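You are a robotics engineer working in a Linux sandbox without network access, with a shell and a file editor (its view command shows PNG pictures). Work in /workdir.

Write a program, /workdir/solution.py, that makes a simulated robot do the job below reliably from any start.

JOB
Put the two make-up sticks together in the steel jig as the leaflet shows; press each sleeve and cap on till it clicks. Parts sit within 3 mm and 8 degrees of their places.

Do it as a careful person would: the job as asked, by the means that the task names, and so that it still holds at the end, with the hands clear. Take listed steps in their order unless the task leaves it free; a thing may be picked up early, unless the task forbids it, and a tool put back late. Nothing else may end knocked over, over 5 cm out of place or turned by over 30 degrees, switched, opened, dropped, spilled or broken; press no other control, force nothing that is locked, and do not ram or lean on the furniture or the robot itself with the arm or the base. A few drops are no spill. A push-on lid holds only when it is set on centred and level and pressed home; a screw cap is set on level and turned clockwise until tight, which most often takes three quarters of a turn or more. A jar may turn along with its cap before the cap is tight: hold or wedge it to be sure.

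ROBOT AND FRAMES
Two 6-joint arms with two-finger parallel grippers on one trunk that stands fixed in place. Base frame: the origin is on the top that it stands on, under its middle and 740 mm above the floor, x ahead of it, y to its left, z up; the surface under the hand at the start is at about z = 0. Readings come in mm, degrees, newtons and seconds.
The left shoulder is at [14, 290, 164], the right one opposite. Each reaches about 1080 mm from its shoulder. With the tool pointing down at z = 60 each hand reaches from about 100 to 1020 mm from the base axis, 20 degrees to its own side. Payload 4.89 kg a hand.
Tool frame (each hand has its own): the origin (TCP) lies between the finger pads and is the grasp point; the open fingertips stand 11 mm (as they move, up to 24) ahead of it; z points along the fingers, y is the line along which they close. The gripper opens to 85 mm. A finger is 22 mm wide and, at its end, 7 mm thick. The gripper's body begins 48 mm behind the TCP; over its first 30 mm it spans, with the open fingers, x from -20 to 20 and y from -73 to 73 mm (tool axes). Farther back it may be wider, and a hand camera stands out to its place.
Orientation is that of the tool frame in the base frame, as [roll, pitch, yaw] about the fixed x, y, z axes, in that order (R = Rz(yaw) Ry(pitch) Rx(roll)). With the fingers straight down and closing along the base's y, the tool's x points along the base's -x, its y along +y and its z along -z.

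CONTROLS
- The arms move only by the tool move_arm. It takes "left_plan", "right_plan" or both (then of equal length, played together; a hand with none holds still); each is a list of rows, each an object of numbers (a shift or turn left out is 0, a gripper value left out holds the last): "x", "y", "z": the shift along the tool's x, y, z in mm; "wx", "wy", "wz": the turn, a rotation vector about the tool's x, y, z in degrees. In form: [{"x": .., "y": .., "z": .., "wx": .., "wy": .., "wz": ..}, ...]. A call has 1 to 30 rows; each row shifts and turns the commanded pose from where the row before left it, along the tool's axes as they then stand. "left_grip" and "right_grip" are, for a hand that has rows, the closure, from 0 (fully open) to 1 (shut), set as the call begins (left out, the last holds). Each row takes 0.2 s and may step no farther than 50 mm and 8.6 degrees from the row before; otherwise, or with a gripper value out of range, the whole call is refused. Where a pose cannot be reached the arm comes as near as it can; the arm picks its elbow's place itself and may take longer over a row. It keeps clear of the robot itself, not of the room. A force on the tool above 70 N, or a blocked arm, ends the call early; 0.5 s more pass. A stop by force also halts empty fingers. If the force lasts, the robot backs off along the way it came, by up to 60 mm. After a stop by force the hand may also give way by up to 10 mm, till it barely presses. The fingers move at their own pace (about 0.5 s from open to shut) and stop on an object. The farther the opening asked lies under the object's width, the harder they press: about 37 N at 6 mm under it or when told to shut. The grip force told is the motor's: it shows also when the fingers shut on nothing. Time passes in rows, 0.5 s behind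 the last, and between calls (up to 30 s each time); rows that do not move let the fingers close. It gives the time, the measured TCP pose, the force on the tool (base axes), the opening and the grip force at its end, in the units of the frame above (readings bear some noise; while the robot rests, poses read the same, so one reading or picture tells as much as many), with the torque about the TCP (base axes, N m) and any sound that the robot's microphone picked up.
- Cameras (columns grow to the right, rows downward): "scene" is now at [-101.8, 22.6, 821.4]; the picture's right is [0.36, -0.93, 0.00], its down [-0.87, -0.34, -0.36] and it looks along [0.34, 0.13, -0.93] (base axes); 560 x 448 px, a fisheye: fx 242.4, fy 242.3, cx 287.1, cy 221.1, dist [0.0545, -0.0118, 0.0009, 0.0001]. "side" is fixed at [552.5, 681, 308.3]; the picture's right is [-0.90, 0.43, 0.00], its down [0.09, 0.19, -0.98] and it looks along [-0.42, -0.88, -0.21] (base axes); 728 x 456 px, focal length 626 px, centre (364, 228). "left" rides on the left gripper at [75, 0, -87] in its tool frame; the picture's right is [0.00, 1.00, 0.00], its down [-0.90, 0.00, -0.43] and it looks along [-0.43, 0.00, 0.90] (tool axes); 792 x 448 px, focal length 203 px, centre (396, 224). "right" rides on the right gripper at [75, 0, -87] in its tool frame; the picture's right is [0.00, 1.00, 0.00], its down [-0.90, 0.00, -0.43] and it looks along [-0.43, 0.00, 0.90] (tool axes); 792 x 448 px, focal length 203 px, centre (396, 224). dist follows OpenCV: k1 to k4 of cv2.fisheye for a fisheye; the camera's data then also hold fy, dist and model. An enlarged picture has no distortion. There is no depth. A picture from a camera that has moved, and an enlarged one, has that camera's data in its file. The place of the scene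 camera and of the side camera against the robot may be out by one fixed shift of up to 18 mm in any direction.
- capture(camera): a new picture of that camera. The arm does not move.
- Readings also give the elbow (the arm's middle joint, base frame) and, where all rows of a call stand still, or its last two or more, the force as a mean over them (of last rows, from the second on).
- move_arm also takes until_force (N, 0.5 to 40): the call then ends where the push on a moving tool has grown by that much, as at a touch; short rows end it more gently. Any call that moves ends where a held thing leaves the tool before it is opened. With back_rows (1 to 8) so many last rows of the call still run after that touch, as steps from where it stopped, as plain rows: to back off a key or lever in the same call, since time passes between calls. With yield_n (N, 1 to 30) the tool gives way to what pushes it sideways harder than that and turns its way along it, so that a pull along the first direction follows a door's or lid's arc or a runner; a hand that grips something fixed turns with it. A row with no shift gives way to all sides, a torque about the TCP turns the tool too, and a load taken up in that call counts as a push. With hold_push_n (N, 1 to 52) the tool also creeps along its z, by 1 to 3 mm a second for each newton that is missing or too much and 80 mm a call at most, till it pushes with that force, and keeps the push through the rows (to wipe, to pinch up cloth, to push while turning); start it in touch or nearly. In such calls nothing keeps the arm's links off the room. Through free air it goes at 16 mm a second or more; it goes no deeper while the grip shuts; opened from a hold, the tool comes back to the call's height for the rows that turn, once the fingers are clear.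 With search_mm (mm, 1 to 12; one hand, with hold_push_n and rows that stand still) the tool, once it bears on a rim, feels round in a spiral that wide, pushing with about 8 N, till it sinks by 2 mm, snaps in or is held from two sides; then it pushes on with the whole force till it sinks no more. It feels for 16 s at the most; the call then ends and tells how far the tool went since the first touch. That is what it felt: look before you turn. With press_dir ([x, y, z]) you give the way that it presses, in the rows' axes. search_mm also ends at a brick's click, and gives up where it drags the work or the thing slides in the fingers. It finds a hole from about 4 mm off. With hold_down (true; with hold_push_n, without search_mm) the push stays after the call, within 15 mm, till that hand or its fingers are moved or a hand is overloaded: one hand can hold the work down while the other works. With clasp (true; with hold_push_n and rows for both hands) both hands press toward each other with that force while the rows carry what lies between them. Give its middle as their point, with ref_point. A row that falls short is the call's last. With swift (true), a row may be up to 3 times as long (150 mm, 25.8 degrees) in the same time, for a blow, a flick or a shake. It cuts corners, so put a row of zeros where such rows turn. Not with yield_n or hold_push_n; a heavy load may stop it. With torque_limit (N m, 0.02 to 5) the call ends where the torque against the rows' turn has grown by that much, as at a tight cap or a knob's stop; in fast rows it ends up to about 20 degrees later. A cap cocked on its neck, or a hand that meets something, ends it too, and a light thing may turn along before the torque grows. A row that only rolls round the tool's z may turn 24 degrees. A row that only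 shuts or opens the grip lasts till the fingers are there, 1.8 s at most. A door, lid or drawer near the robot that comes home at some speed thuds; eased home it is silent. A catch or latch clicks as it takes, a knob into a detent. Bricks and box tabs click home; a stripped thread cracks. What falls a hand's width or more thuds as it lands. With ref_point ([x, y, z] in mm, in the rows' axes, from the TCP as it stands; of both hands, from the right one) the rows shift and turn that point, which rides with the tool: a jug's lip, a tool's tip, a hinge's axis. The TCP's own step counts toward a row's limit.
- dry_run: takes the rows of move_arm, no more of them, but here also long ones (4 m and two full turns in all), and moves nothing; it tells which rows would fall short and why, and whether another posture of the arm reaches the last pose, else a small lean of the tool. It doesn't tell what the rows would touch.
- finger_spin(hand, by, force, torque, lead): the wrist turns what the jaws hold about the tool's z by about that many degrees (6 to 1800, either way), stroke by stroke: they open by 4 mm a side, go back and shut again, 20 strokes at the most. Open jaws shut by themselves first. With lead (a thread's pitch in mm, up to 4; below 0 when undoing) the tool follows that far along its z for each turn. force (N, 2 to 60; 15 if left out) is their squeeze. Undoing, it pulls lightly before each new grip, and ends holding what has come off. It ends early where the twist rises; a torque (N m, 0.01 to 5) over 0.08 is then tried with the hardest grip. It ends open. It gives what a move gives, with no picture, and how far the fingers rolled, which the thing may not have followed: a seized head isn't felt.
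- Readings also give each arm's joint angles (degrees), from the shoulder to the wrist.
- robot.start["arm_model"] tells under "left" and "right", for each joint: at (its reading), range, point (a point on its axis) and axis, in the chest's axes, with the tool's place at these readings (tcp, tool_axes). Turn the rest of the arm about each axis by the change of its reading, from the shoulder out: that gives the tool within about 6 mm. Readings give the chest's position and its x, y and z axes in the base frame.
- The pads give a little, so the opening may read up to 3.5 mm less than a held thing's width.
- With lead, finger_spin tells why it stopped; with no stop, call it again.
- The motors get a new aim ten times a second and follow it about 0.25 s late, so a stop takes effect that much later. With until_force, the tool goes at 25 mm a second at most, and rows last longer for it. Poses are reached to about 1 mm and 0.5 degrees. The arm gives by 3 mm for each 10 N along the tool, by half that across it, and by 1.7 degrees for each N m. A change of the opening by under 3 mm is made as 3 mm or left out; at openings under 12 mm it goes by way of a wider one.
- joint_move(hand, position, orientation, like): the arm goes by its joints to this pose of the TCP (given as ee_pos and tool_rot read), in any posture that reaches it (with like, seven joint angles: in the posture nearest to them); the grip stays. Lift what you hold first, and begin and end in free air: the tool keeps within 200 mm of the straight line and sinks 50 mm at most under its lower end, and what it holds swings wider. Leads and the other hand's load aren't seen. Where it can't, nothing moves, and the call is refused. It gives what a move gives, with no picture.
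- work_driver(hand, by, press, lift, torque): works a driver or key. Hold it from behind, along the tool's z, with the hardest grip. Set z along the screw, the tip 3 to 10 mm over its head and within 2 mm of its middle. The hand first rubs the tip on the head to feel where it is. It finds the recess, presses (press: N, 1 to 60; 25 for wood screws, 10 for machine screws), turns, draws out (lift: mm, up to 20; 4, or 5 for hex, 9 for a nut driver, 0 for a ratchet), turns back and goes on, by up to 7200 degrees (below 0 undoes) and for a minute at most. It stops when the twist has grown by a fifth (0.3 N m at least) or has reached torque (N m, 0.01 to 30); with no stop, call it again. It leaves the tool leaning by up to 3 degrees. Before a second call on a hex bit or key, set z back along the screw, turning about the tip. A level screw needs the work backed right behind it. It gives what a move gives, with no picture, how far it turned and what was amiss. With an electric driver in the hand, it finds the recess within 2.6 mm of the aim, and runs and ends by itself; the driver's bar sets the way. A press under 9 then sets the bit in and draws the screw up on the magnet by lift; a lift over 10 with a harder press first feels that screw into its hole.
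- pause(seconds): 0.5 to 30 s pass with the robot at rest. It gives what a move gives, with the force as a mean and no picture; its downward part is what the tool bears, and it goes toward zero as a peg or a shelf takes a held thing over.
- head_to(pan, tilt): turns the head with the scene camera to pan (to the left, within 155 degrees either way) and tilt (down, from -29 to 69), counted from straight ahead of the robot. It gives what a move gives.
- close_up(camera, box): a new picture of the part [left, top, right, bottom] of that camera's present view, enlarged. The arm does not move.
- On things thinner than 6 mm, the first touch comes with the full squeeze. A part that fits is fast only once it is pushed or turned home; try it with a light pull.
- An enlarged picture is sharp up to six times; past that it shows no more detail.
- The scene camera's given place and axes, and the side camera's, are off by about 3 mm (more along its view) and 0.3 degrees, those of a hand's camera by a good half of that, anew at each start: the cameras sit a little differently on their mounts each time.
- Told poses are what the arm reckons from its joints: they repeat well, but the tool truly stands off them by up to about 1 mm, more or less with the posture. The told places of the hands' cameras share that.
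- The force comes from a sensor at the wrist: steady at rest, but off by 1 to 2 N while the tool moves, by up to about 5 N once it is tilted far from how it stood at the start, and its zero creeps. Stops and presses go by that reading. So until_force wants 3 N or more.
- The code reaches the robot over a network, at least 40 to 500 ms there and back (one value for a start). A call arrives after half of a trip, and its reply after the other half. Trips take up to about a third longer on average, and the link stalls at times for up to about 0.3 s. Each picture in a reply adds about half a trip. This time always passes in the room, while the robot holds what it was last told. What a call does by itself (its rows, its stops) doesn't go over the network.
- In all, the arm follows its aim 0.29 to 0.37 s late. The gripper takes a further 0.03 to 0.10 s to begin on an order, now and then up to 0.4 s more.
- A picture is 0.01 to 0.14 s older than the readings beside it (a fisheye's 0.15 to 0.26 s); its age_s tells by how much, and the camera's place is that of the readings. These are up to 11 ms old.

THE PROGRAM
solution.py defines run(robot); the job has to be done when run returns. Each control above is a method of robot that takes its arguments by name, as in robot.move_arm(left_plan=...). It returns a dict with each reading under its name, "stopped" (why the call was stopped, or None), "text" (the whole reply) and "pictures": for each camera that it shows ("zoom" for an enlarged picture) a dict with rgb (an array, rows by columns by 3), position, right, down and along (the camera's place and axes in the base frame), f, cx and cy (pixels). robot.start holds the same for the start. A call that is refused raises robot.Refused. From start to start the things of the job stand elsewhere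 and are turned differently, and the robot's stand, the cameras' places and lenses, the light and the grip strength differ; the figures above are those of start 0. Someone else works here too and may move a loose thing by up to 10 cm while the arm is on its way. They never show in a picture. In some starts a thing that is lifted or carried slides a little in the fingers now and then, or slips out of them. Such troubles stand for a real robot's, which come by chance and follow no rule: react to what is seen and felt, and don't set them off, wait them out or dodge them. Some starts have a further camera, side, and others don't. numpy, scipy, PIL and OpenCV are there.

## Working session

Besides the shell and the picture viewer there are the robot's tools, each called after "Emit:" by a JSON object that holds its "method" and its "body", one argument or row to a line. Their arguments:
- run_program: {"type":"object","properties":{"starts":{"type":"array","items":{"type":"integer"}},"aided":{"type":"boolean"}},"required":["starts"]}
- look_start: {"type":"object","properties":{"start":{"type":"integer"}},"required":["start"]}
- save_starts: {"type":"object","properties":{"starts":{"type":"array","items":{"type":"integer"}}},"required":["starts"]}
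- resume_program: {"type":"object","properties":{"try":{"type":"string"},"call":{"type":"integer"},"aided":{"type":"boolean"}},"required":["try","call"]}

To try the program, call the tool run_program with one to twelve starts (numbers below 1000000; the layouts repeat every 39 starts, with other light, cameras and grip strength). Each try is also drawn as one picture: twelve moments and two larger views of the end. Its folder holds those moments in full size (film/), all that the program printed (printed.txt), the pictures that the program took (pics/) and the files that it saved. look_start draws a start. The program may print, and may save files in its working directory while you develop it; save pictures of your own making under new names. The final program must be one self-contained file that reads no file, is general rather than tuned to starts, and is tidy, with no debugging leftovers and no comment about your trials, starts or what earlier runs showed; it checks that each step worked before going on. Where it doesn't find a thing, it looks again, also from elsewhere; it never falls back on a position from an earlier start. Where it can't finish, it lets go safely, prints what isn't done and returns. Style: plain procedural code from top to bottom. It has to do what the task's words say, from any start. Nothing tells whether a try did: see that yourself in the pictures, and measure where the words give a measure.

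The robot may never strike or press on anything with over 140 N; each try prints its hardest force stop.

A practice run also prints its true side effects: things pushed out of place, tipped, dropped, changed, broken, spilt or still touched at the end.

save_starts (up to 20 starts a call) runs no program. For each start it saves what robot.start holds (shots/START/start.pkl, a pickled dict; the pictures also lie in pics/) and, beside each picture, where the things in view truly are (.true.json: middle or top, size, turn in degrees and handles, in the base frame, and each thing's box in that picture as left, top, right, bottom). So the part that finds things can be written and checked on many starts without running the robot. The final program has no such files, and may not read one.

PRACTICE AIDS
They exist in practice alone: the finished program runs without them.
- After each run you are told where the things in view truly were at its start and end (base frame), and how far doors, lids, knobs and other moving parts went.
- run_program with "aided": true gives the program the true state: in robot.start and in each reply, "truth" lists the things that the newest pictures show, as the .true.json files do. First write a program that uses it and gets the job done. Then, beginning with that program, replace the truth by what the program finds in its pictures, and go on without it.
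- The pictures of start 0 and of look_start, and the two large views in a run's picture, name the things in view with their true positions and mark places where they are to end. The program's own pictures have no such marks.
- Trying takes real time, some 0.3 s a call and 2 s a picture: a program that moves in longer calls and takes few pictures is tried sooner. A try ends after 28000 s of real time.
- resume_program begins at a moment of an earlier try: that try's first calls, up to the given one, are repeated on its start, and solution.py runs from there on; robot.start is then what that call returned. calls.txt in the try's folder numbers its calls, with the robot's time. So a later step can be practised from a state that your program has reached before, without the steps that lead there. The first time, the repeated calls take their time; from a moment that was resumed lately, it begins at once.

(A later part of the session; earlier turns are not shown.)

```bash
cd /workdir && ls && cmp solution.py old/final_v1.py && echo same && ls runs | tail -20 && cat ok.py
```

```text
build.sh
chk.py
dev_collect.py
dev_dry.py
dev_flip.py
dev_tail.py
dev_x.py
dv.py
e_tmp.py
ed.py
exp.py
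lg.sh
lib.py
lint.py
mont.py
ok.py
old
pics
runs
shots
solution.py
src
start0
t1.py
t10.py
t11.py
t12.py
t13.py
t14.py
t15.py
t16.py
t17.py
t18.py
t19.py
t2.py
t20.py
t3.py
t4.py
t5.py
t6.py
t7.py
t8.py
t9.py
truth_tab.py
truth_tab.txt
tv.py
same
022_start25
022_start28
022_start29
022_start31
022_start32
022_start33
022_start34
022_start7
023_start1014
023_start1015
023_start1016
023_start1017
023_start1018
023_start1019
023_start1020
023_start1021
023_start1022
023_start1023
023_start1024
023_start1025
import sys,re,glob,os
# ok.py RUN : list files of an unaided run with calls/printed
for d in sorted(glob.glob(f'runs/{sys.argv[1]}_start*'),key=lambda s:int(s.split('start')[1])):
    p=open(d+'/printed.txt').read().strip() if os.path.exists(d+'/printed.txt') else ''
    print(d[5:],int(d.split('start')[1])%39,len(open(d+'/calls.txt').read().splitlines()),repr(p[-200:]))
```

View /workdir/runs/023_start1023/film.png

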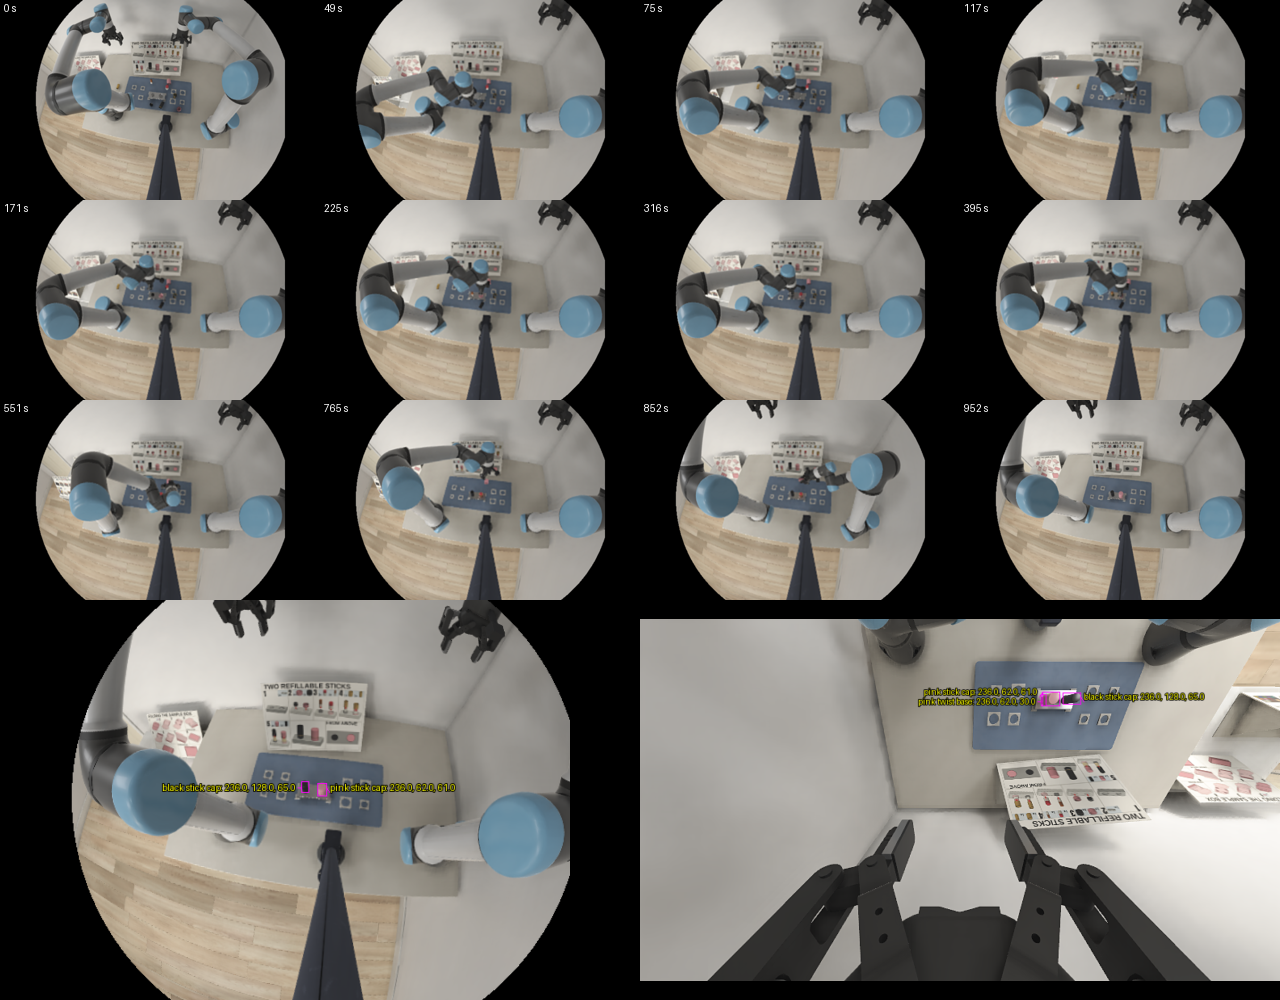

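Emit:
{"method": "run_program", "body": {
  "starts": [1026,1027,1028,1029,1030,1031,1032,1033,1034,1035,1036,1037]
}}

```text
start 1026: the program ran to its end; ended at 739 s after 394 calls; force stops 0; side effects: none; picture: runs/024_start1026/film.png
truly, at the start (base frame, mm): black twist base middle [360.0, 332.0, 15.0], turned 165.0 degrees; foundation refill middle [287.0, 316.0, 36.0], turned 111.0 degrees; pink twist base middle [386.0, -225.0, 18.0], turned -152.0 degrees; blush refill middle [144.0, -202.0, 12.0], turned -89.0 degrees; slim gold sleeve middle [444.0, 231.0, 19.0], turned -175.0 degrees; black stick cap middle [371.0, 221.0, 21.0], turned -178.0 degrees; wide gold sleeve middle [437.0, 165.0, 26.0], turned 75.0 degrees; pink stick cap middle [414.0, -41.0, 25.0], turned 150.0 degrees; stick leaflet middle [577.0, 11.0, 133.0], turned -91.0 degrees; blue work board middle [316.0, 45.0, 7.0], turned -90.0 degrees; steel jig middle [286.0, 45.0, 18.0], turned -90.0 degrees
truly, at the end (base frame, mm): black twist base middle [286.0, 78.0, 30.0], turned 158.0 degrees; foundation refill middle [286.0, 78.0, 55.0], turned 141.0 degrees; pink twist base middle [286.0, 12.0, 30.0], turned 42.0 degrees; blush refill middle [286.0, 12.0, 51.0], turned -23.0 degrees; slim gold sleeve middle [286.0, 78.0, 57.0], turned 89.0 degrees; black stick cap middle [286.0, 78.0, 65.0], turned 135.0 degrees; wide gold sleeve middle [286.0, 12.0, 53.0], turned -120.0 degrees; pink stick cap middle [286.0, 12.0, 61.0], turned 38.0 degrees

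start 1027: the program ran to its end; ended at 686 s after 353 calls; force stops 0; side effects: none; picture: runs/024_start1027/film.png
truly, at the start (base frame, mm): black twist base middle [200.0, -99.0, 18.0], turned 133.0 degrees; foundation refill middle [140.0, 128.0, 28.0], turned -43.0 degrees; pink twist base middle [222.0, -194.0, 18.0], turned 88.0 degrees; blush refill middle [181.0, -360.0, 32.0], turned -45.0 degrees; slim gold sleeve middle [442.0, -142.0, 19.0], turned 155.0 degrees; black stick cap middle [442.0, 83.0, 21.0], turned -133.0 degrees; wide gold sleeve middle [368.0, -22.0, 26.0], turned -105.0 degrees; pink stick cap middle [354.0, -155.0, 25.0], turned 151.0 degrees; stick leaflet middle [596.0, -115.0, 133.0], turned -87.0 degrees; blue work board middle [316.0, -105.0, 7.0], turned -90.0 degrees; steel jig middle [286.0, -105.0, 18.0], turned -90.0 degrees
truly, at the end (base frame, mm): black twist base middle [286.0, -72.0, 30.0], turned -169.0 degrees; foundation refill middle [286.0, -72.0, 55.0], turned 119.0 degrees; pink twist base middle [286.0, -137.0, 30.0], turned -74.0 degrees; blush refill middle [287.0, -137.0, 51.0], turned -115.0 degrees; slim gold sleeve middle [286.0, -72.0, 57.0], turned 138.0 degrees; black stick cap middle [286.0, -72.0, 65.0], turned -54.0 degrees; wide gold sleeve middle [286.0, -137.0, 53.0], turned 80.0 degrees; pink stick cap middle [286.0, -137.0, 61.0], turned -4.0 degrees

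start 1028: the program ran to its end; ended at 748 s after 384 calls; force stops 0; side effects: none; picture: runs/024_start1028/film.png
truly, at the start (base frame, mm): black twist base middle [444.0, -106.0, 18.0], turned 89.0 degrees; foundation refill middle [181.0, 240.0, 36.0], turned -95.0 degrees; pink twist base middle [233.0, -290.0, 17.0], turned -84.0 degrees; blush refill middle [381.0, -261.0, 32.0], turned 142.0 degrees; slim gold sleeve middle [407.0, 253.0, 19.0], turned 105.0 degrees; black stick cap middle [357.0, 95.0, 21.0], turned -77.0 degrees; wide gold sleeve middle [207.0, 52.0, 26.0], turned 17.0 degrees; pink stick cap middle [196.0, -196.0, 25.0], turned -65.0 degrees; stick leaflet middle [595.0, 31.0, 133.0], turned -86.0 degrees; blue work board middle [316.0, -5.0, 7.0], turned -90.0 degrees; steel jig middle [286.0, -5.0, 18.0], turned -90.0 degrees
truly, at the end (base frame, mm): black twist base middle [286.0, 27.0, 30.0], turned 164.0 degrees; foundation refill middle [286.0, 27.0, 55.0], turned 73.0 degrees; pink twist base middle [286.0, -38.0, 30.0], turned -172.0 degrees; blush refill middle [285.0, -38.0, 51.0], turned 11.0 degrees; slim gold sleeve middle [286.0, 27.0, 57.0], turned -158.0 degrees; black stick cap middle [286.0, 27.0, 65.0], turned 156.0 degrees; wide gold sleeve middle [286.0, -38.0, 53.0], turned -165.0 degrees; pink stick cap middle [286.0, -38.0, 61.0], turned 93.0 degrees

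start 1029: the program ran to its end; ended at 710 s after 384 calls; force stops 0; side effects: none; picture: runs/024_start1029/film.png
truly, at the start (base frame, mm): black twist base middle [299.0, 73.0, 18.0], turned 46.0 degrees; foundation refill middle [199.0, -72.0, 36.0], turned -63.0 degrees; pink twist base middle [257.0, -318.0, 18.0], turned -164.0 degrees; blush refill middle [135.0, -287.0, 12.0], turned 93.0 degrees; slim gold sleeve middle [197.0, 114.0, 19.0], turned -147.0 degrees; black stick cap middle [200.0, -147.0, 21.0], turned -84.0 degrees; wide gold sleeve middle [363.0, -149.0, 26.0], turned -151.0 degrees; pink stick cap middle [344.0, 24.0, 25.0], turned 98.0 degrees; stick leaflet middle [583.0, -50.0, 133.0], turned -91.0 degrees; blue work board middle [316.0, -55.0, 7.0], turned -90.0 degrees; steel jig middle [286.0, -55.0, 18.0], turned -90.0 degrees
truly, at the end (base frame, mm): black twist base middle [286.0, -22.0, 30.0], turned 121.0 degrees; foundation refill middle [286.0, -22.0, 55.0], turned 115.0 degrees; pink twist base middle [286.0, -88.0, 30.0], turned 166.0 degrees; blush refill middle [286.0, -89.0, 51.0], turned 99.0 degrees; slim gold sleeve middle [286.0, -22.0, 57.0], turned -57.0 degrees; black stick cap middle [286.0, -22.0, 65.0], turned -50.0 degrees; wide gold sleeve middle [286.0, -88.0, 53.0], turned 43.0 degrees; pink stick cap middle [286.0, -88.0, 61.0], turned 55.0 degrees

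start 1030: the program ran to its end; ended at 834 s after 382 calls; force stops 0; side effects: none; picture: runs/024_start1030/film.png
truly, at the start (base frame, mm): black twist base middle [215.0, 94.0, 18.0], turned -16.0 degrees; foundation refill middle [109.0, 193.0, 36.0], turned 175.0 degrees; pink twist base middle [305.0, -92.0, 18.0], turned -12.0 degrees; blush refill middle [219.0, -265.0, 32.0], turned 83.0 degrees; slim gold sleeve middle [342.0, 30.0, 19.0], turned -174.0 degrees; black stick cap middle [317.0, 132.0, 21.0], turned 118.0 degrees; wide gold sleeve middle [300.0, -319.0, 15.0], turned -1.0 degrees; pink stick cap middle [326.0, -196.0, 25.0], turned -17.0 degrees; stick leaflet middle [497.0, 34.0, 133.0], turned -89.0 degrees
truly, at the end (base frame, mm): black twist base middle [186.0, 28.0, 30.0], turned 8.0 degrees; foundation refill middle [186.0, 28.0, 55.0], turned -27.0 degrees; pink twist base middle [186.0, -38.0, 30.0], turned -175.0 degrees; blush refill middle [187.0, -38.0, 51.0], turned -79.0 degrees; slim gold sleeve middle [186.0, 28.0, 57.0], turned -65.0 degrees; black stick cap middle [186.0, 28.0, 65.0], turned -137.0 degrees; wide gold sleeve middle [186.0, -38.0, 53.0], turned -81.0 degrees; pink stick cap middle [186.0, -38.0, 61.0], turned 116.0 degrees

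start 1031: the program ran to its end; ended at 772 s after 429 calls; force stops 0; side effects: none; picture: runs/024_start1031/film.png
truly, at the start (base frame, mm): black twist base middle [175.0, -77.0, 18.0], turned -134.0 degrees; foundation refill middle [137.0, 248.0, 36.0], turned 162.0 degrees; pink twist base middle [120.0, -115.0, 16.0], turned -170.0 degrees; blush refill middle [367.0, -190.0, 32.0], turned -166.0 degrees; slim gold sleeve middle [350.0, 102.0, 19.0], turned 145.0 degrees; black stick cap middle [373.0, 250.0, 21.0], turned -89.0 degrees; wide gold sleeve middle [394.0, 16.0, 26.0], turned -128.0 degrees; pink stick cap middle [189.0, -255.0, 17.0], turned -11.0 degrees; stick leaflet middle [536.0, 34.0, 133.0], turned -90.0 degrees
truly, at the end (base frame, mm): black twist base middle [236.0, 78.0, 30.0], turned 8.0 degrees; foundation refill middle [236.0, 78.0, 55.0], turned -50.0 degrees; pink twist base middle [236.0, 12.0, 30.0], turned 162.0 degrees; blush refill middle [236.0, 12.0, 51.0], turned 29.0 degrees; slim gold sleeve middle [236.0, 78.0, 57.0], turned -120.0 degrees; black stick cap middle [236.0, 78.0, 65.0], turned -169.0 degrees; wide gold sleeve middle [236.0, 12.0, 53.0], turned 111.0 degrees; pink stick cap middle [236.0, 12.0, 61.0], turned 107.0 degrees

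start 1032: the program ran to its end; ended at 877 s after 416 calls; force stops 0; side effects: none; picture: runs/024_start1032/film.png
truly, at the start (base frame, mm): black twist base middle [307.0, 105.0, 18.0], turned -85.0 degrees; foundation refill middle [94.0, 114.0, 36.0], turned -180.0 degrees; pink twist base middle [303.0, -252.0, 18.0], turned 51.0 degrees; blush refill middle [323.0, -88.0, 32.0], turned 15.0 degrees; slim gold sleeve middle [328.0, -132.0, 19.0], turned 176.0 degrees; black stick cap middle [193.0, 206.0, 21.0], turned 138.0 degrees; wide gold sleeve middle [310.0, -314.0, 26.0], turned 10.0 degrees; pink stick cap middle [322.0, -193.0, 25.0], turned -116.0 degrees; stick leaflet middle [496.0, -98.0, 133.0], turned -91.0 degrees; blue work board middle [216.0, -55.0, 7.0], turned -90.0 degrees; steel jig middle [186.0, -55.0, 18.0], turned -90.0 degrees
truly, at the end (base frame, mm): black twist base middle [186.0, -22.0, 30.0], turned -38.0 degrees; foundation refill middle [186.0, -23.0, 55.0], turned -60.0 degrees; pink twist base middle [186.0, -88.0, 30.0], turned -82.0 degrees; blush refill middle [186.0, -88.0, 51.0], turned -164.0 degrees; slim gold sleeve middle [186.0, -22.0, 57.0], turned -166.0 degrees; black stick cap middle [186.0, -22.0, 65.0], turned -129.0 degrees; wide gold sleeve middle [186.0, -88.0, 53.0], turned -53.0 degrees; pink stick cap middle [186.0, -88.0, 61.0], turned -63.0 degrees

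start 1033: the program ran to its end; ended at 708 s after 350 calls; force stops 0; side effects: none; picture: runs/024_start1033/film.png
truly, at the start (base frame, mm): black twist base middle [243.0, 324.0, 18.0], turned -61.0 degrees; foundation refill middle [342.0, -24.0, 36.0], turned -138.0 degrees; pink twist base middle [272.0, -240.0, 17.0], turned 163.0 degrees; blush refill middle [124.0, 26.0, 32.0], turned 139.0 degrees; slim gold sleeve middle [303.0, 310.0, 19.0], turned 169.0 degrees; black stick cap middle [302.0, 241.0, 21.0], turned 159.0 degrees; wide gold sleeve middle [282.0, 170.0, 26.0], turned 104.0 degrees; pink stick cap middle [84.0, -118.0, 25.0], turned 161.0 degrees; stick leaflet middle [477.0, 12.0, 133.0], turned -88.0 degrees
truly, at the end (base frame, mm): black twist base middle [186.0, 77.0, 30.0], turned -74.0 degrees; foundation refill middle [186.0, 77.0, 55.0], turned 32.0 degrees; pink twist base middle [186.0, 12.0, 30.0], turned 158.0 degrees; blush refill middle [186.0, 12.0, 51.0], turned 64.0 degrees; slim gold sleeve middle [186.0, 77.0, 57.0], turned -94.0 degrees; black stick cap middle [186.0, 77.0, 65.0], turned -134.0 degrees; wide gold sleeve middle [186.0, 12.0, 53.0], turned -91.0 degrees; pink stick cap middle [186.0, 12.0, 61.0], turned -123.0 degrees

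start 1034: the program ran to its end; ended at 708 s after 366 calls; force stops 0; side effects: none; picture: runs/024_start1034/film.png
truly, at the start (base frame, mm): black twist base middle [99.0, -80.0, 18.0], turned 149.0 degrees; foundation refill middle [118.0, 68.0, 36.0], turned -95.0 degrees; pink twist base middle [106.0, -245.0, 18.0], turned -118.0 degrees; blush refill middle [109.0, -150.0, 32.0], turned 119.0 degrees; slim gold sleeve middle [254.0, -218.0, 19.0], turned -178.0 degrees; black stick cap middle [229.0, 271.0, 13.0], turned 116.0 degrees; wide gold sleeve middle [338.0, -166.0, 26.0], turned -171.0 degrees; pink stick cap middle [240.0, -393.0, 17.0], turned -20.0 degrees; stick leaflet middle [492.0, -49.0, 133.0], turned -87.0 degrees; blue work board middle [216.0, -55.0, 7.0], turned -90.0 degrees; steel jig middle [186.0, -55.0, 18.0], turned -90.0 degrees
truly, at the end (base frame, mm): black twist base middle [186.0, -22.0, 30.0], turned 165.0 degrees; foundation refill middle [185.0, -22.0, 55.0], turned 12.0 degrees; pink twist base middle [186.0, -88.0, 30.0], turned 153.0 degrees; blush refill middle [186.0, -88.0, 51.0], turned 104.0 degrees; slim gold sleeve middle [186.0, -22.0, 57.0], turned 76.0 degrees; black stick cap middle [186.0, -22.0, 65.0], turned -134.0 degrees; wide gold sleeve middle [186.0, -88.0, 53.0], turned 24.0 degrees; pink stick cap middle [186.0, -88.0, 61.0], turned 119.0 degrees

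start 1035: the program ran to its end; ended at 777 s after 426 calls; force stops 0; side effects: none; picture: runs/024_start1035/film.png
truly, at the start (base frame, mm): black twist base middle [434.0, 326.0, 18.0], turned 77.0 degrees; foundation refill middle [140.0, 324.0, 9.0], turned 91.0 degrees; pink twist base middle [267.0, -174.0, 18.0], turned -8.0 degrees; blush refill middle [406.0, -181.0, 32.0], turned -30.0 degrees; slim gold sleeve middle [426.0, 187.0, 19.0], turned 131.0 degrees; black stick cap middle [214.0, 351.0, 21.0], turned 166.0 degrees; wide gold sleeve middle [415.0, -7.0, 26.0], turned -21.0 degrees; pink stick cap middle [205.0, 16.0, 25.0], turned -72.0 degrees; stick leaflet middle [579.0, 136.0, 133.0], turned -90.0 degrees; blue work board middle [316.0, 95.0, 7.0], turned -90.0 degrees; steel jig middle [286.0, 95.0, 18.0], turned -90.0 degrees
truly, at the end (base frame, mm): black twist base middle [286.0, 129.0, 30.0], turned 152.0 degrees; foundation refill middle [286.0, 129.0, 55.0], turned -66.0 degrees; pink twist base middle [286.0, 62.0, 30.0], turned -158.0 degrees; blush refill middle [286.0, 62.0, 51.0], turned 163.0 degrees; slim gold sleeve middle [286.0, 129.0, 57.0], turned -142.0 degrees; black stick cap middle [286.0, 129.0, 65.0], turned -47.0 degrees; wide gold sleeve middle [286.0, 62.0, 53.0], turned 161.0 degrees; pink stick cap middle [286.0, 62.0, 61.0], turned -168.0 degrees

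start 1036: the program ran to its end; ended at 662 s after 326 calls; force stops 0; side effects: none; picture: runs/024_start1036/film.png
truly, at the start (base frame, mm): black twist base middle [315.0, 40.0, 18.0], turned 29.0 degrees; foundation refill middle [317.0, 196.0, 36.0], turned -4.0 degrees; pink twist base middle [325.0, -220.0, 18.0], turned 172.0 degrees; blush refill middle [197.0, -329.0, 32.0], turned 143.0 degrees; slim gold sleeve middle [194.0, 239.0, 16.0], turned 63.0 degrees; black stick cap middle [154.0, 56.0, 21.0], turned -131.0 degrees; wide gold sleeve middle [391.0, -139.0, 26.0], turned 37.0 degrees; pink stick cap middle [173.0, -114.0, 25.0], turned 166.0 degrees; stick leaflet middle [545.0, -102.0, 133.0], turned -89.0 degrees
truly, at the end (base frame, mm): black twist base middle [236.0, -22.0, 30.0], turned 89.0 degrees; foundation refill middle [236.0, -22.0, 55.0], turned 154.0 degrees; pink twist base middle [236.0, -88.0, 30.0], turned 68.0 degrees; blush refill middle [236.0, -88.0, 51.0], turned 130.0 degrees; slim gold sleeve middle [236.0, -22.0, 57.0], turned -140.0 degrees; black stick cap middle [236.0, -22.0, 65.0], turned 128.0 degrees; wide gold sleeve middle [236.0, -88.0, 53.0], turned -67.0 degrees; pink stick cap middle [236.0, -88.0, 61.0], turned -103.0 degrees

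start 1037: the program ran to its end; ended at 783 s after 402 calls; force stops 0; side effects: none; picture: runs/024_start1037/film.png
truly, at the start (base frame, mm): black twist base middle [117.0, -132.0, 15.0], turned 48.0 degrees; foundation refill middle [362.0, 186.0, 36.0], turned 50.0 degrees; pink twist base middle [318.0, 17.0, 18.0], turned 110.0 degrees; blush refill middle [297.0, -328.0, 32.0], turned 96.0 degrees; slim gold sleeve middle [258.0, 145.0, 19.0], turned 167.0 degrees; black stick cap middle [349.0, 99.0, 21.0], turned -17.0 degrees; wide gold sleeve middle [384.0, -306.0, 26.0], turned 115.0 degrees; pink stick cap middle [150.0, -81.0, 25.0], turned 4.0 degrees; stick leaflet middle [539.0, -96.0, 133.0], turned -85.0 degrees; blue work board middle [266.0, -55.0, 7.0], turned -90.0 degrees; steel jig middle [236.0, -55.0, 18.0], turned -90.0 degrees
truly, at the end (base frame, mm): black twist base middle [236.0, -22.0, 30.0], turned -21.0 degrees; foundation refill middle [236.0, -22.0, 55.0], turned -145.0 degrees; pink twist base middle [236.0, -87.0, 30.0], turned -55.0 degrees; blush refill middle [236.0, -87.0, 51.0], turned 52.0 degrees; slim gold sleeve middle [236.0, -22.0, 57.0], turned -38.0 degrees; black stick cap middle [236.0, -22.0, 65.0], turned 55.0 degrees; wide gold sleeve middle [236.0, -87.0, 53.0], turned 40.0 degrees; pink stick cap middle [236.0, -87.0, 61.0], turned -58.0 degrees
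```

```bash
cd /workdir && python3 ok.py 024
```

```text
024_start1026 12 394 ''
024_start1027 13 353 ''
024_start1028 14 384 ''
024_start1029 15 384 ''
024_start1030 16 382 ''
024_start1031 17 429 ''
024_start1032 18 416 ''
024_start1033 19 350 ''
024_start1034 20 366 ''
024_start1035 21 426 ''
024_start1036 22 326 ''
024_start1037 23 402 ''
```

Emit:
{"method": "run_program", "body": {
  "starts": [1038,1039,1040,1041,1042,1043,1044,1045,1046,1047,1048,1049]
}}

```text
start 1038: the program ran to its end; ended at 671 s after 357 calls; force stops 0; side effects: none; picture: runs/025_start1038/film.png
truly, at the start (base frame, mm): black twist base middle [429.0, 113.0, 18.0], turned 110.0 degrees; foundation refill middle [202.0, 259.0, 36.0], turned 69.0 degrees; pink twist base middle [288.0, -215.0, 18.0], turned 162.0 degrees; blush refill middle [417.0, -152.0, 32.0], turned -125.0 degrees; slim gold sleeve middle [214.0, 25.0, 19.0], turned -177.0 degrees; black stick cap middle [347.0, 102.0, 21.0], turned -49.0 degrees; wide gold sleeve middle [397.0, -13.0, 26.0], turned 144.0 degrees; pink stick cap middle [208.0, -166.0, 25.0], turned -169.0 degrees; stick leaflet middle [582.0, 78.0, 133.0], turned -88.0 degrees; blue work board middle [316.0, 45.0, 7.0], turned -90.0 degrees; steel jig middle [286.0, 45.0, 18.0], turned -90.0 degrees
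truly, at the end (base frame, mm): black twist base middle [286.0, 78.0, 30.0], turned -142.0 degrees; foundation refill middle [286.0, 78.0, 55.0], turned 107.0 degrees; pink twist base middle [286.0, 12.0, 30.0], turned -3.0 degrees; blush refill middle [286.0, 11.0, 51.0], turned 81.0 degrees; slim gold sleeve middle [286.0, 78.0, 57.0], turned -105.0 degrees; black stick cap middle [286.0, 78.0, 65.0], turned 100.0 degrees; wide gold sleeve middle [286.0, 12.0, 53.0], turned -36.0 degrees; pink stick cap middle [286.0, 12.0, 61.0], turned -176.0 degrees

start 1039: the program ran to its end; ended at 726 s after 352 calls; force stops 0; side effects: none; picture: runs/025_start1039/film.png
truly, at the start (base frame, mm): black twist base middle [212.0, -39.0, 18.0], turned -178.0 degrees; foundation refill middle [439.0, -9.0, 36.0], turned 159.0 degrees; pink twist base middle [360.0, -292.0, 16.0], turned 80.0 degrees; blush refill middle [213.0, -261.0, 32.0], turned 0.0 degrees; slim gold sleeve middle [177.0, -123.0, 19.0], turned 164.0 degrees; black stick cap middle [444.0, -88.0, 21.0], turned -96.0 degrees; wide gold sleeve middle [405.0, -198.0, 26.0], turned 144.0 degrees; pink stick cap middle [205.0, 43.0, 25.0], turned 110.0 degrees; stick leaflet middle [594.0, 29.0, 133.0], turned -93.0 degrees; blue work board middle [316.0, -5.0, 7.0], turned -90.0 degrees; steel jig middle [286.0, -5.0, 18.0], turned -90.0 degrees
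truly, at the end (base frame, mm): black twist base middle [286.0, 29.0, 30.0], turned 138.0 degrees; foundation refill middle [286.0, 29.0, 55.0], turned -27.0 degrees; pink twist base middle [286.0, -37.0, 30.0], turned -83.0 degrees; blush refill middle [286.0, -37.0, 51.0], turned -42.0 degrees; slim gold sleeve middle [286.0, 29.0, 57.0], turned 168.0 degrees; black stick cap middle [286.0, 29.0, 65.0], turned 130.0 degrees; wide gold sleeve middle [286.0, -37.0, 53.0], turned 42.0 degrees; pink stick cap middle [286.0, -37.0, 61.0], turned 100.0 degrees

start 1040: the program ran to its end; ended at 758 s after 357 calls; force stops 0; side effects: none; picture: runs/025_start1040/film.png
truly, at the start (base frame, mm): black twist base middle [179.0, 156.0, 18.0], turned 53.0 degrees; foundation refill middle [319.0, 264.0, 9.0], turned 5.0 degrees; pink twist base middle [214.0, -119.0, 18.0], turned 27.0 degrees; blush refill middle [399.0, -231.0, 32.0], turned 120.0 degrees; slim gold sleeve middle [179.0, 205.0, 19.0], turned 117.0 degrees; black stick cap middle [295.0, 170.0, 21.0], turned -19.0 degrees; wide gold sleeve middle [308.0, 47.0, 26.0], turned -63.0 degrees; pink stick cap middle [327.0, -366.0, 17.0], turned 29.0 degrees; stick leaflet middle [581.0, -78.0, 133.0], turned -93.0 degrees; blue work board middle [316.0, -55.0, 7.0], turned -90.0 degrees; steel jig middle [286.0, -55.0, 18.0], turned -90.0 degrees
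truly, at the end (base frame, mm): black twist base middle [286.0, -22.0, 30.0], turned 141.0 degrees; foundation refill middle [286.0, -22.0, 55.0], turned -23.0 degrees; pink twist base middle [287.0, -88.0, 30.0], turned -134.0 degrees; blush refill middle [287.0, -87.0, 51.0], turned 31.0 degrees; slim gold sleeve middle [286.0, -22.0, 57.0], turned -4.0 degrees; black stick cap middle [286.0, -22.0, 65.0], turned -151.0 degrees; wide gold sleeve middle [287.0, -88.0, 53.0], turned 119.0 degrees; pink stick cap middle [287.0, -88.0, 61.0], turned 60.0 degrees

start 1041: the program ran to its end; ended at 1025 s after 508 calls; force stops 0; side effects: none; picture: runs/025_start1041/film.png
truly, at the start (base frame, mm): black twist base middle [159.0, 229.0, 18.0], turned 174.0 degrees; foundation refill middle [335.0, 305.0, 9.0], turned -4.0 degrees; pink twist base middle [316.0, -277.0, 18.0], turned -110.0 degrees; blush refill middle [381.0, -222.0, 32.0], turned -76.0 degrees; slim gold sleeve middle [345.0, 124.0, 19.0], turned 139.0 degrees; black stick cap middle [90.0, 213.0, 13.0], turned -165.0 degrees; wide gold sleeve middle [177.0, -270.0, 26.0], turned -101.0 degrees; pink stick cap middle [336.0, -137.0, 25.0], turned -19.0 degrees; stick leaflet middle [534.0, 11.0, 133.0], turned -86.0 degrees; blue work board middle [266.0, -5.0, 7.0], turned -90.0 degrees; steel jig middle [236.0, -5.0, 18.0], turned -90.0 degrees
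truly, at the end (base frame, mm): black twist base middle [236.0, 27.0, 30.0], turned 110.0 degrees; foundation refill middle [236.0, 28.0, 55.0], turned 63.0 degrees; pink twist base middle [236.0, -39.0, 30.0], turned 84.0 degrees; blush refill middle [235.0, -39.0, 51.0], turned 134.0 degrees; slim gold sleeve middle [236.0, 27.0, 57.0], turned -125.0 degrees; black stick cap middle [236.0, 27.0, 65.0], turned -22.0 degrees; wide gold sleeve middle [236.0, -39.0, 53.0], turned 143.0 degrees; pink stick cap middle [236.0, -39.0, 61.0], turned -95.0 degrees

start 1042: the program ran to its end; ended at 706 s after 353 calls; force stops 0; side effects: none; picture: runs/025_start1042/film.png
truly, at the start (base frame, mm): black twist base middle [438.0, 136.0, 18.0], turned -133.0 degrees; foundation refill middle [252.0, 158.0, 36.0], turned -119.0 degrees; pink twist base middle [194.0, -236.0, 18.0], turned -144.0 degrees; blush refill middle [415.0, -216.0, 32.0], turned 153.0 degrees; slim gold sleeve middle [384.0, 175.0, 19.0], turned 133.0 degrees; black stick cap middle [321.0, 130.0, 21.0], turned 41.0 degrees; wide gold sleeve middle [365.0, -28.0, 26.0], turned -62.0 degrees; pink stick cap middle [312.0, -7.0, 25.0], turned 169.0 degrees; stick leaflet middle [582.0, -147.0, 133.0], turned -92.0 degrees
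truly, at the end (base frame, mm): black twist base middle [287.0, -73.0, 30.0], turned -114.0 degrees; foundation refill middle [287.0, -72.0, 55.0], turned 31.0 degrees; pink twist base middle [287.0, -138.0, 30.0], turned 54.0 degrees; blush refill middle [287.0, -139.0, 51.0], turned 34.0 degrees; slim gold sleeve middle [287.0, -73.0, 57.0], turned 79.0 degrees; black stick cap middle [287.0, -73.0, 65.0], turned 105.0 degrees; wide gold sleeve middle [287.0, -138.0, 53.0], turned 80.0 degrees; pink stick cap middle [287.0, -138.0, 61.0], turned -62.0 degrees

start 1043: the program ran to its end; ended at 648 s after 330 calls; force stops 0; side effects: none; picture: runs/025_start1043/film.png
truly, at the start (base frame, mm): black twist base middle [436.0, 187.0, 18.0], turned 123.0 degrees; foundation refill middle [402.0, 99.0, 36.0], turned 69.0 degrees; pink twist base middle [270.0, -292.0, 16.0], turned -42.0 degrees; blush refill middle [365.0, -270.0, 32.0], turned -62.0 degrees; slim gold sleeve middle [220.0, 245.0, 19.0], turned -177.0 degrees; black stick cap middle [377.0, -74.0, 21.0], turned 57.0 degrees; wide gold sleeve middle [204.0, 84.0, 26.0], turned 5.0 degrees; pink stick cap middle [442.0, -117.0, 25.0], turned -97.0 degrees; stick leaflet middle [589.0, 37.0, 133.0], turned -90.0 degrees; blue work board middle [316.0, -5.0, 7.0], turned -90.0 degrees; steel jig middle [286.0, -5.0, 18.0], turned -90.0 degrees
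truly, at the end (base frame, mm): black twist base middle [286.0, 28.0, 30.0], turned -140.0 degrees; foundation refill middle [286.0, 28.0, 55.0], turned -133.0 degrees; pink twist base middle [286.0, -38.0, 30.0], turned 146.0 degrees; blush refill middle [286.0, -38.0, 51.0], turned 132.0 degrees; slim gold sleeve middle [286.0, 28.0, 57.0], turned -113.0 degrees; black stick cap middle [286.0, 28.0, 65.0], turned -62.0 degrees; wide gold sleeve middle [286.0, -38.0, 53.0], turned -172.0 degrees; pink stick cap middle [286.0, -38.0, 61.0], turned -31.0 degrees

start 1044: the program ran to its end; ended at 728 s after 361 calls; force stops 0; side effects: none; picture: runs/025_start1044/film.png
truly, at the start (base frame, mm): black twist base middle [63.0, -170.0, 10.0], turned 71.0 degrees; foundation refill middle [222.0, 200.0, 36.0], turned 82.0 degrees; pink twist base middle [382.0, 15.0, 18.0], turned 9.0 degrees; blush refill middle [264.0, -325.0, 32.0], turned 157.0 degrees; slim gold sleeve middle [307.0, 191.0, 19.0], turned 112.0 degrees; black stick cap middle [393.0, -47.0, 21.0], turned -162.0 degrees; wide gold sleeve middle [379.0, 104.0, 26.0], turned 81.0 degrees; pink stick cap middle [359.0, -298.0, 25.0], turned 122.0 degrees; stick leaflet middle [528.0, -55.0, 133.0], turned -90.0 degrees
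truly, at the end (base frame, mm): black twist base middle [237.0, -22.0, 30.0], turned 112.0 degrees; foundation refill middle [237.0, -22.0, 55.0], turned -116.0 degrees; pink twist base middle [236.0, -88.0, 30.0], turned -170.0 degrees; blush refill middle [236.0, -88.0, 51.0], turned 99.0 degrees; slim gold sleeve middle [237.0, -22.0, 57.0], turned -126.0 degrees; black stick cap middle [237.0, -22.0, 65.0], turned -55.0 degrees; wide gold sleeve middle [236.0, -88.0, 53.0], turned -114.0 degrees; pink stick cap middle [236.0, -88.0, 61.0], turned -53.0 degrees

start 1045: the program ran to its end; ended at 795 s after 416 calls; force stops 0; side effects: none; picture: runs/025_start1045/film.png
truly, at the start (base frame, mm): black twist base middle [378.0, 143.0, 18.0], turned -130.0 degrees; foundation refill middle [142.0, 253.0, 36.0], turned -55.0 degrees; pink twist base middle [350.0, -102.0, 18.0], turned -165.0 degrees; blush refill middle [131.0, -34.0, 32.0], turned 58.0 degrees; slim gold sleeve middle [367.0, 97.0, 19.0], turned -178.0 degrees; black stick cap middle [340.0, 265.0, 21.0], turned -41.0 degrees; wide gold sleeve middle [345.0, -42.0, 26.0], turned -91.0 degrees; pink stick cap middle [385.0, -159.0, 25.0], turned -68.0 degrees; stick leaflet middle [543.0, 40.0, 133.0], turned -87.0 degrees
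truly, at the end (base frame, mm): black twist base middle [237.0, 78.0, 30.0], turned -70.0 degrees; foundation refill middle [236.0, 78.0, 55.0], turned 95.0 degrees; pink twist base middle [236.0, 13.0, 30.0], turned 31.0 degrees; blush refill middle [236.0, 13.0, 51.0], turned -46.0 degrees; slim gold sleeve middle [237.0, 78.0, 57.0], turned -65.0 degrees; black stick cap middle [237.0, 78.0, 65.0], turned 70.0 degrees; wide gold sleeve middle [236.0, 13.0, 53.0], turned 105.0 degrees; pink stick cap middle [236.0, 13.0, 61.0], turned -34.0 degrees

start 1046: the program ran to its end; ended at 634 s after 327 calls; force stops 0; side effects: none; picture: runs/025_start1046/film.png
truly, at the start (base frame, mm): black twist base middle [215.0, 260.0, 18.0], turned 119.0 degrees; foundation refill middle [444.0, 166.0, 36.0], turned -128.0 degrees; pink twist base middle [402.0, -252.0, 18.0], turned -18.0 degrees; blush refill middle [281.0, -282.0, 32.0], turned 66.0 degrees; slim gold sleeve middle [303.0, 229.0, 19.0], turned 143.0 degrees; black stick cap middle [214.0, 189.0, 21.0], turned 70.0 degrees; wide gold sleeve middle [374.0, 83.0, 26.0], turned 93.0 degrees; pink stick cap middle [221.0, -185.0, 25.0], turned 137.0 degrees; stick leaflet middle [590.0, -53.0, 133.0], turned -89.0 degrees; blue work board middle [316.0, -5.0, 7.0], turned -90.0 degrees; steel jig middle [286.0, -5.0, 18.0], turned -90.0 degrees
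truly, at the end (base frame, mm): black twist base middle [286.0, 27.0, 30.0], turned 44.0 degrees; foundation refill middle [286.0, 27.0, 55.0], turned -38.0 degrees; pink twist base middle [286.0, -38.0, 30.0], turned -167.0 degrees; blush refill middle [286.0, -38.0, 51.0], turned -68.0 degrees; slim gold sleeve middle [286.0, 27.0, 57.0], turned -68.0 degrees; black stick cap middle [286.0, 27.0, 65.0], turned -151.0 degrees; wide gold sleeve middle [286.0, -38.0, 53.0], turned -85.0 degrees; pink stick cap middle [286.0, -38.0, 61.0], turned 113.0 degrees

start 1047: the program ran to its end; ended at 1055 s after 515 calls; force stops 0; side effects: none; picture: runs/025_start1047/film.png
truly, at the start (base frame, mm): black twist base middle [387.0, -133.0, 18.0], turned 150.0 degrees; foundation refill middle [176.0, 216.0, 36.0], turned 117.0 degrees; pink twist base middle [162.0, -198.0, 18.0], turned 28.0 degrees; blush refill middle [381.0, -308.0, 32.0], turned 155.0 degrees; slim gold sleeve middle [159.0, 47.0, 19.0], turned -166.0 degrees; black stick cap middle [322.0, -142.0, 21.0], turned -167.0 degrees; wide gold sleeve middle [331.0, 24.0, 26.0], turned 41.0 degrees; pink stick cap middle [306.0, -368.0, 17.0], turned -89.0 degrees; stick leaflet middle [533.0, -52.0, 133.0], turned -90.0 degrees
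truly, at the end (base frame, mm): black twist base middle [235.0, -22.0, 36.0], turned -115.0 degrees; foundation refill middle [274.0, -23.0, 32.0], turned -24.0 degrees; pink twist base middle [235.0, -88.0, 30.0], turned 26.0 degrees; blush refill middle [235.0, -88.0, 51.0], turned -48.0 degrees; slim gold sleeve middle [276.0, -23.0, 31.0], turned 52.0 degrees; black stick cap middle [321.0, -41.0, 33.0], turned -123.0 degrees; wide gold sleeve middle [235.0, -88.0, 53.0], turned -94.0 degrees; pink stick cap middle [306.0, -368.0, 17.0], turned -89.0 degrees
The black cap could not be put in.
Not done: black cap, pink cap

start 1048: the program ran to its end; ended at 690 s after 360 calls; force stops 0; side effects: none; picture: runs/025_start1048/film.png
truly, at the start (base frame, mm): black twist base middle [294.0, 13.0, 18.0], turned -54.0 degrees; foundation refill middle [413.0, 23.0, 36.0], turned -75.0 degrees; pink twist base middle [376.0, -38.0, 18.0], turned 119.0 degrees; blush refill middle [426.0, -337.0, 32.0], turned -163.0 degrees; slim gold sleeve middle [406.0, 162.0, 19.0], turned -177.0 degrees; black stick cap middle [190.0, 73.0, 21.0], turned -110.0 degrees; wide gold sleeve middle [221.0, -114.0, 26.0], turned -63.0 degrees; pink stick cap middle [444.0, -160.0, 25.0], turned -65.0 degrees; stick leaflet middle [585.0, -80.0, 133.0], turned -92.0 degrees; blue work board middle [316.0, -105.0, 7.0], turned -90.0 degrees; steel jig middle [286.0, -105.0, 18.0], turned -90.0 degrees
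truly, at the end (base frame, mm): black twist base middle [287.0, -72.0, 30.0], turned 6.0 degrees; foundation refill middle [287.0, -72.0, 55.0], turned 100.0 degrees; pink twist base middle [286.0, -138.0, 30.0], turned -76.0 degrees; blush refill middle [286.0, -139.0, 51.0], turned 62.0 degrees; slim gold sleeve middle [287.0, -72.0, 57.0], turned 100.0 degrees; black stick cap middle [287.0, -72.0, 65.0], turned -141.0 degrees; wide gold sleeve middle [286.0, -138.0, 53.0], turned 56.0 degrees; pink stick cap middle [286.0, -138.0, 61.0], turned 129.0 degrees

start 1049: the program ran to its end; ended at 805 s after 420 calls; force stops 0; side effects: none; picture: runs/025_start1049/film.png
truly, at the start (base frame, mm): black twist base middle [263.0, -226.0, 18.0], turned 2.0 degrees; foundation refill middle [269.0, 252.0, 28.0], turned -175.0 degrees; pink twist base middle [439.0, -95.0, 18.0], turned -109.0 degrees; blush refill middle [409.0, 19.0, 32.0], turned -155.0 degrees; slim gold sleeve middle [392.0, 90.0, 19.0], turned 134.0 degrees; black stick cap middle [293.0, 217.0, 21.0], turned 45.0 degrees; wide gold sleeve middle [400.0, -241.0, 26.0], turned -41.0 degrees; pink stick cap middle [408.0, -158.0, 25.0], turned -137.0 degrees; stick leaflet middle [578.0, -70.0, 133.0], turned -89.0 degrees; blue work board middle [316.0, -55.0, 7.0], turned -90.0 degrees; steel jig middle [286.0, -55.0, 18.0], turned -90.0 degrees
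truly, at the end (base frame, mm): black twist base middle [287.0, -22.0, 30.0], turned 26.0 degrees; foundation refill middle [287.0, -22.0, 55.0], turned 84.0 degrees; pink twist base middle [287.0, -88.0, 30.0], turned 131.0 degrees; blush refill middle [287.0, -88.0, 51.0], turned 28.0 degrees; slim gold sleeve middle [287.0, -22.0, 57.0], turned 151.0 degrees; black stick cap middle [287.0, -22.0, 65.0], turned -157.0 degrees; wide gold sleeve middle [287.0, -88.0, 53.0], turned -130.0 degrees; pink stick cap middle [287.0, -88.0, 61.0], turned 137.0 degrees
```

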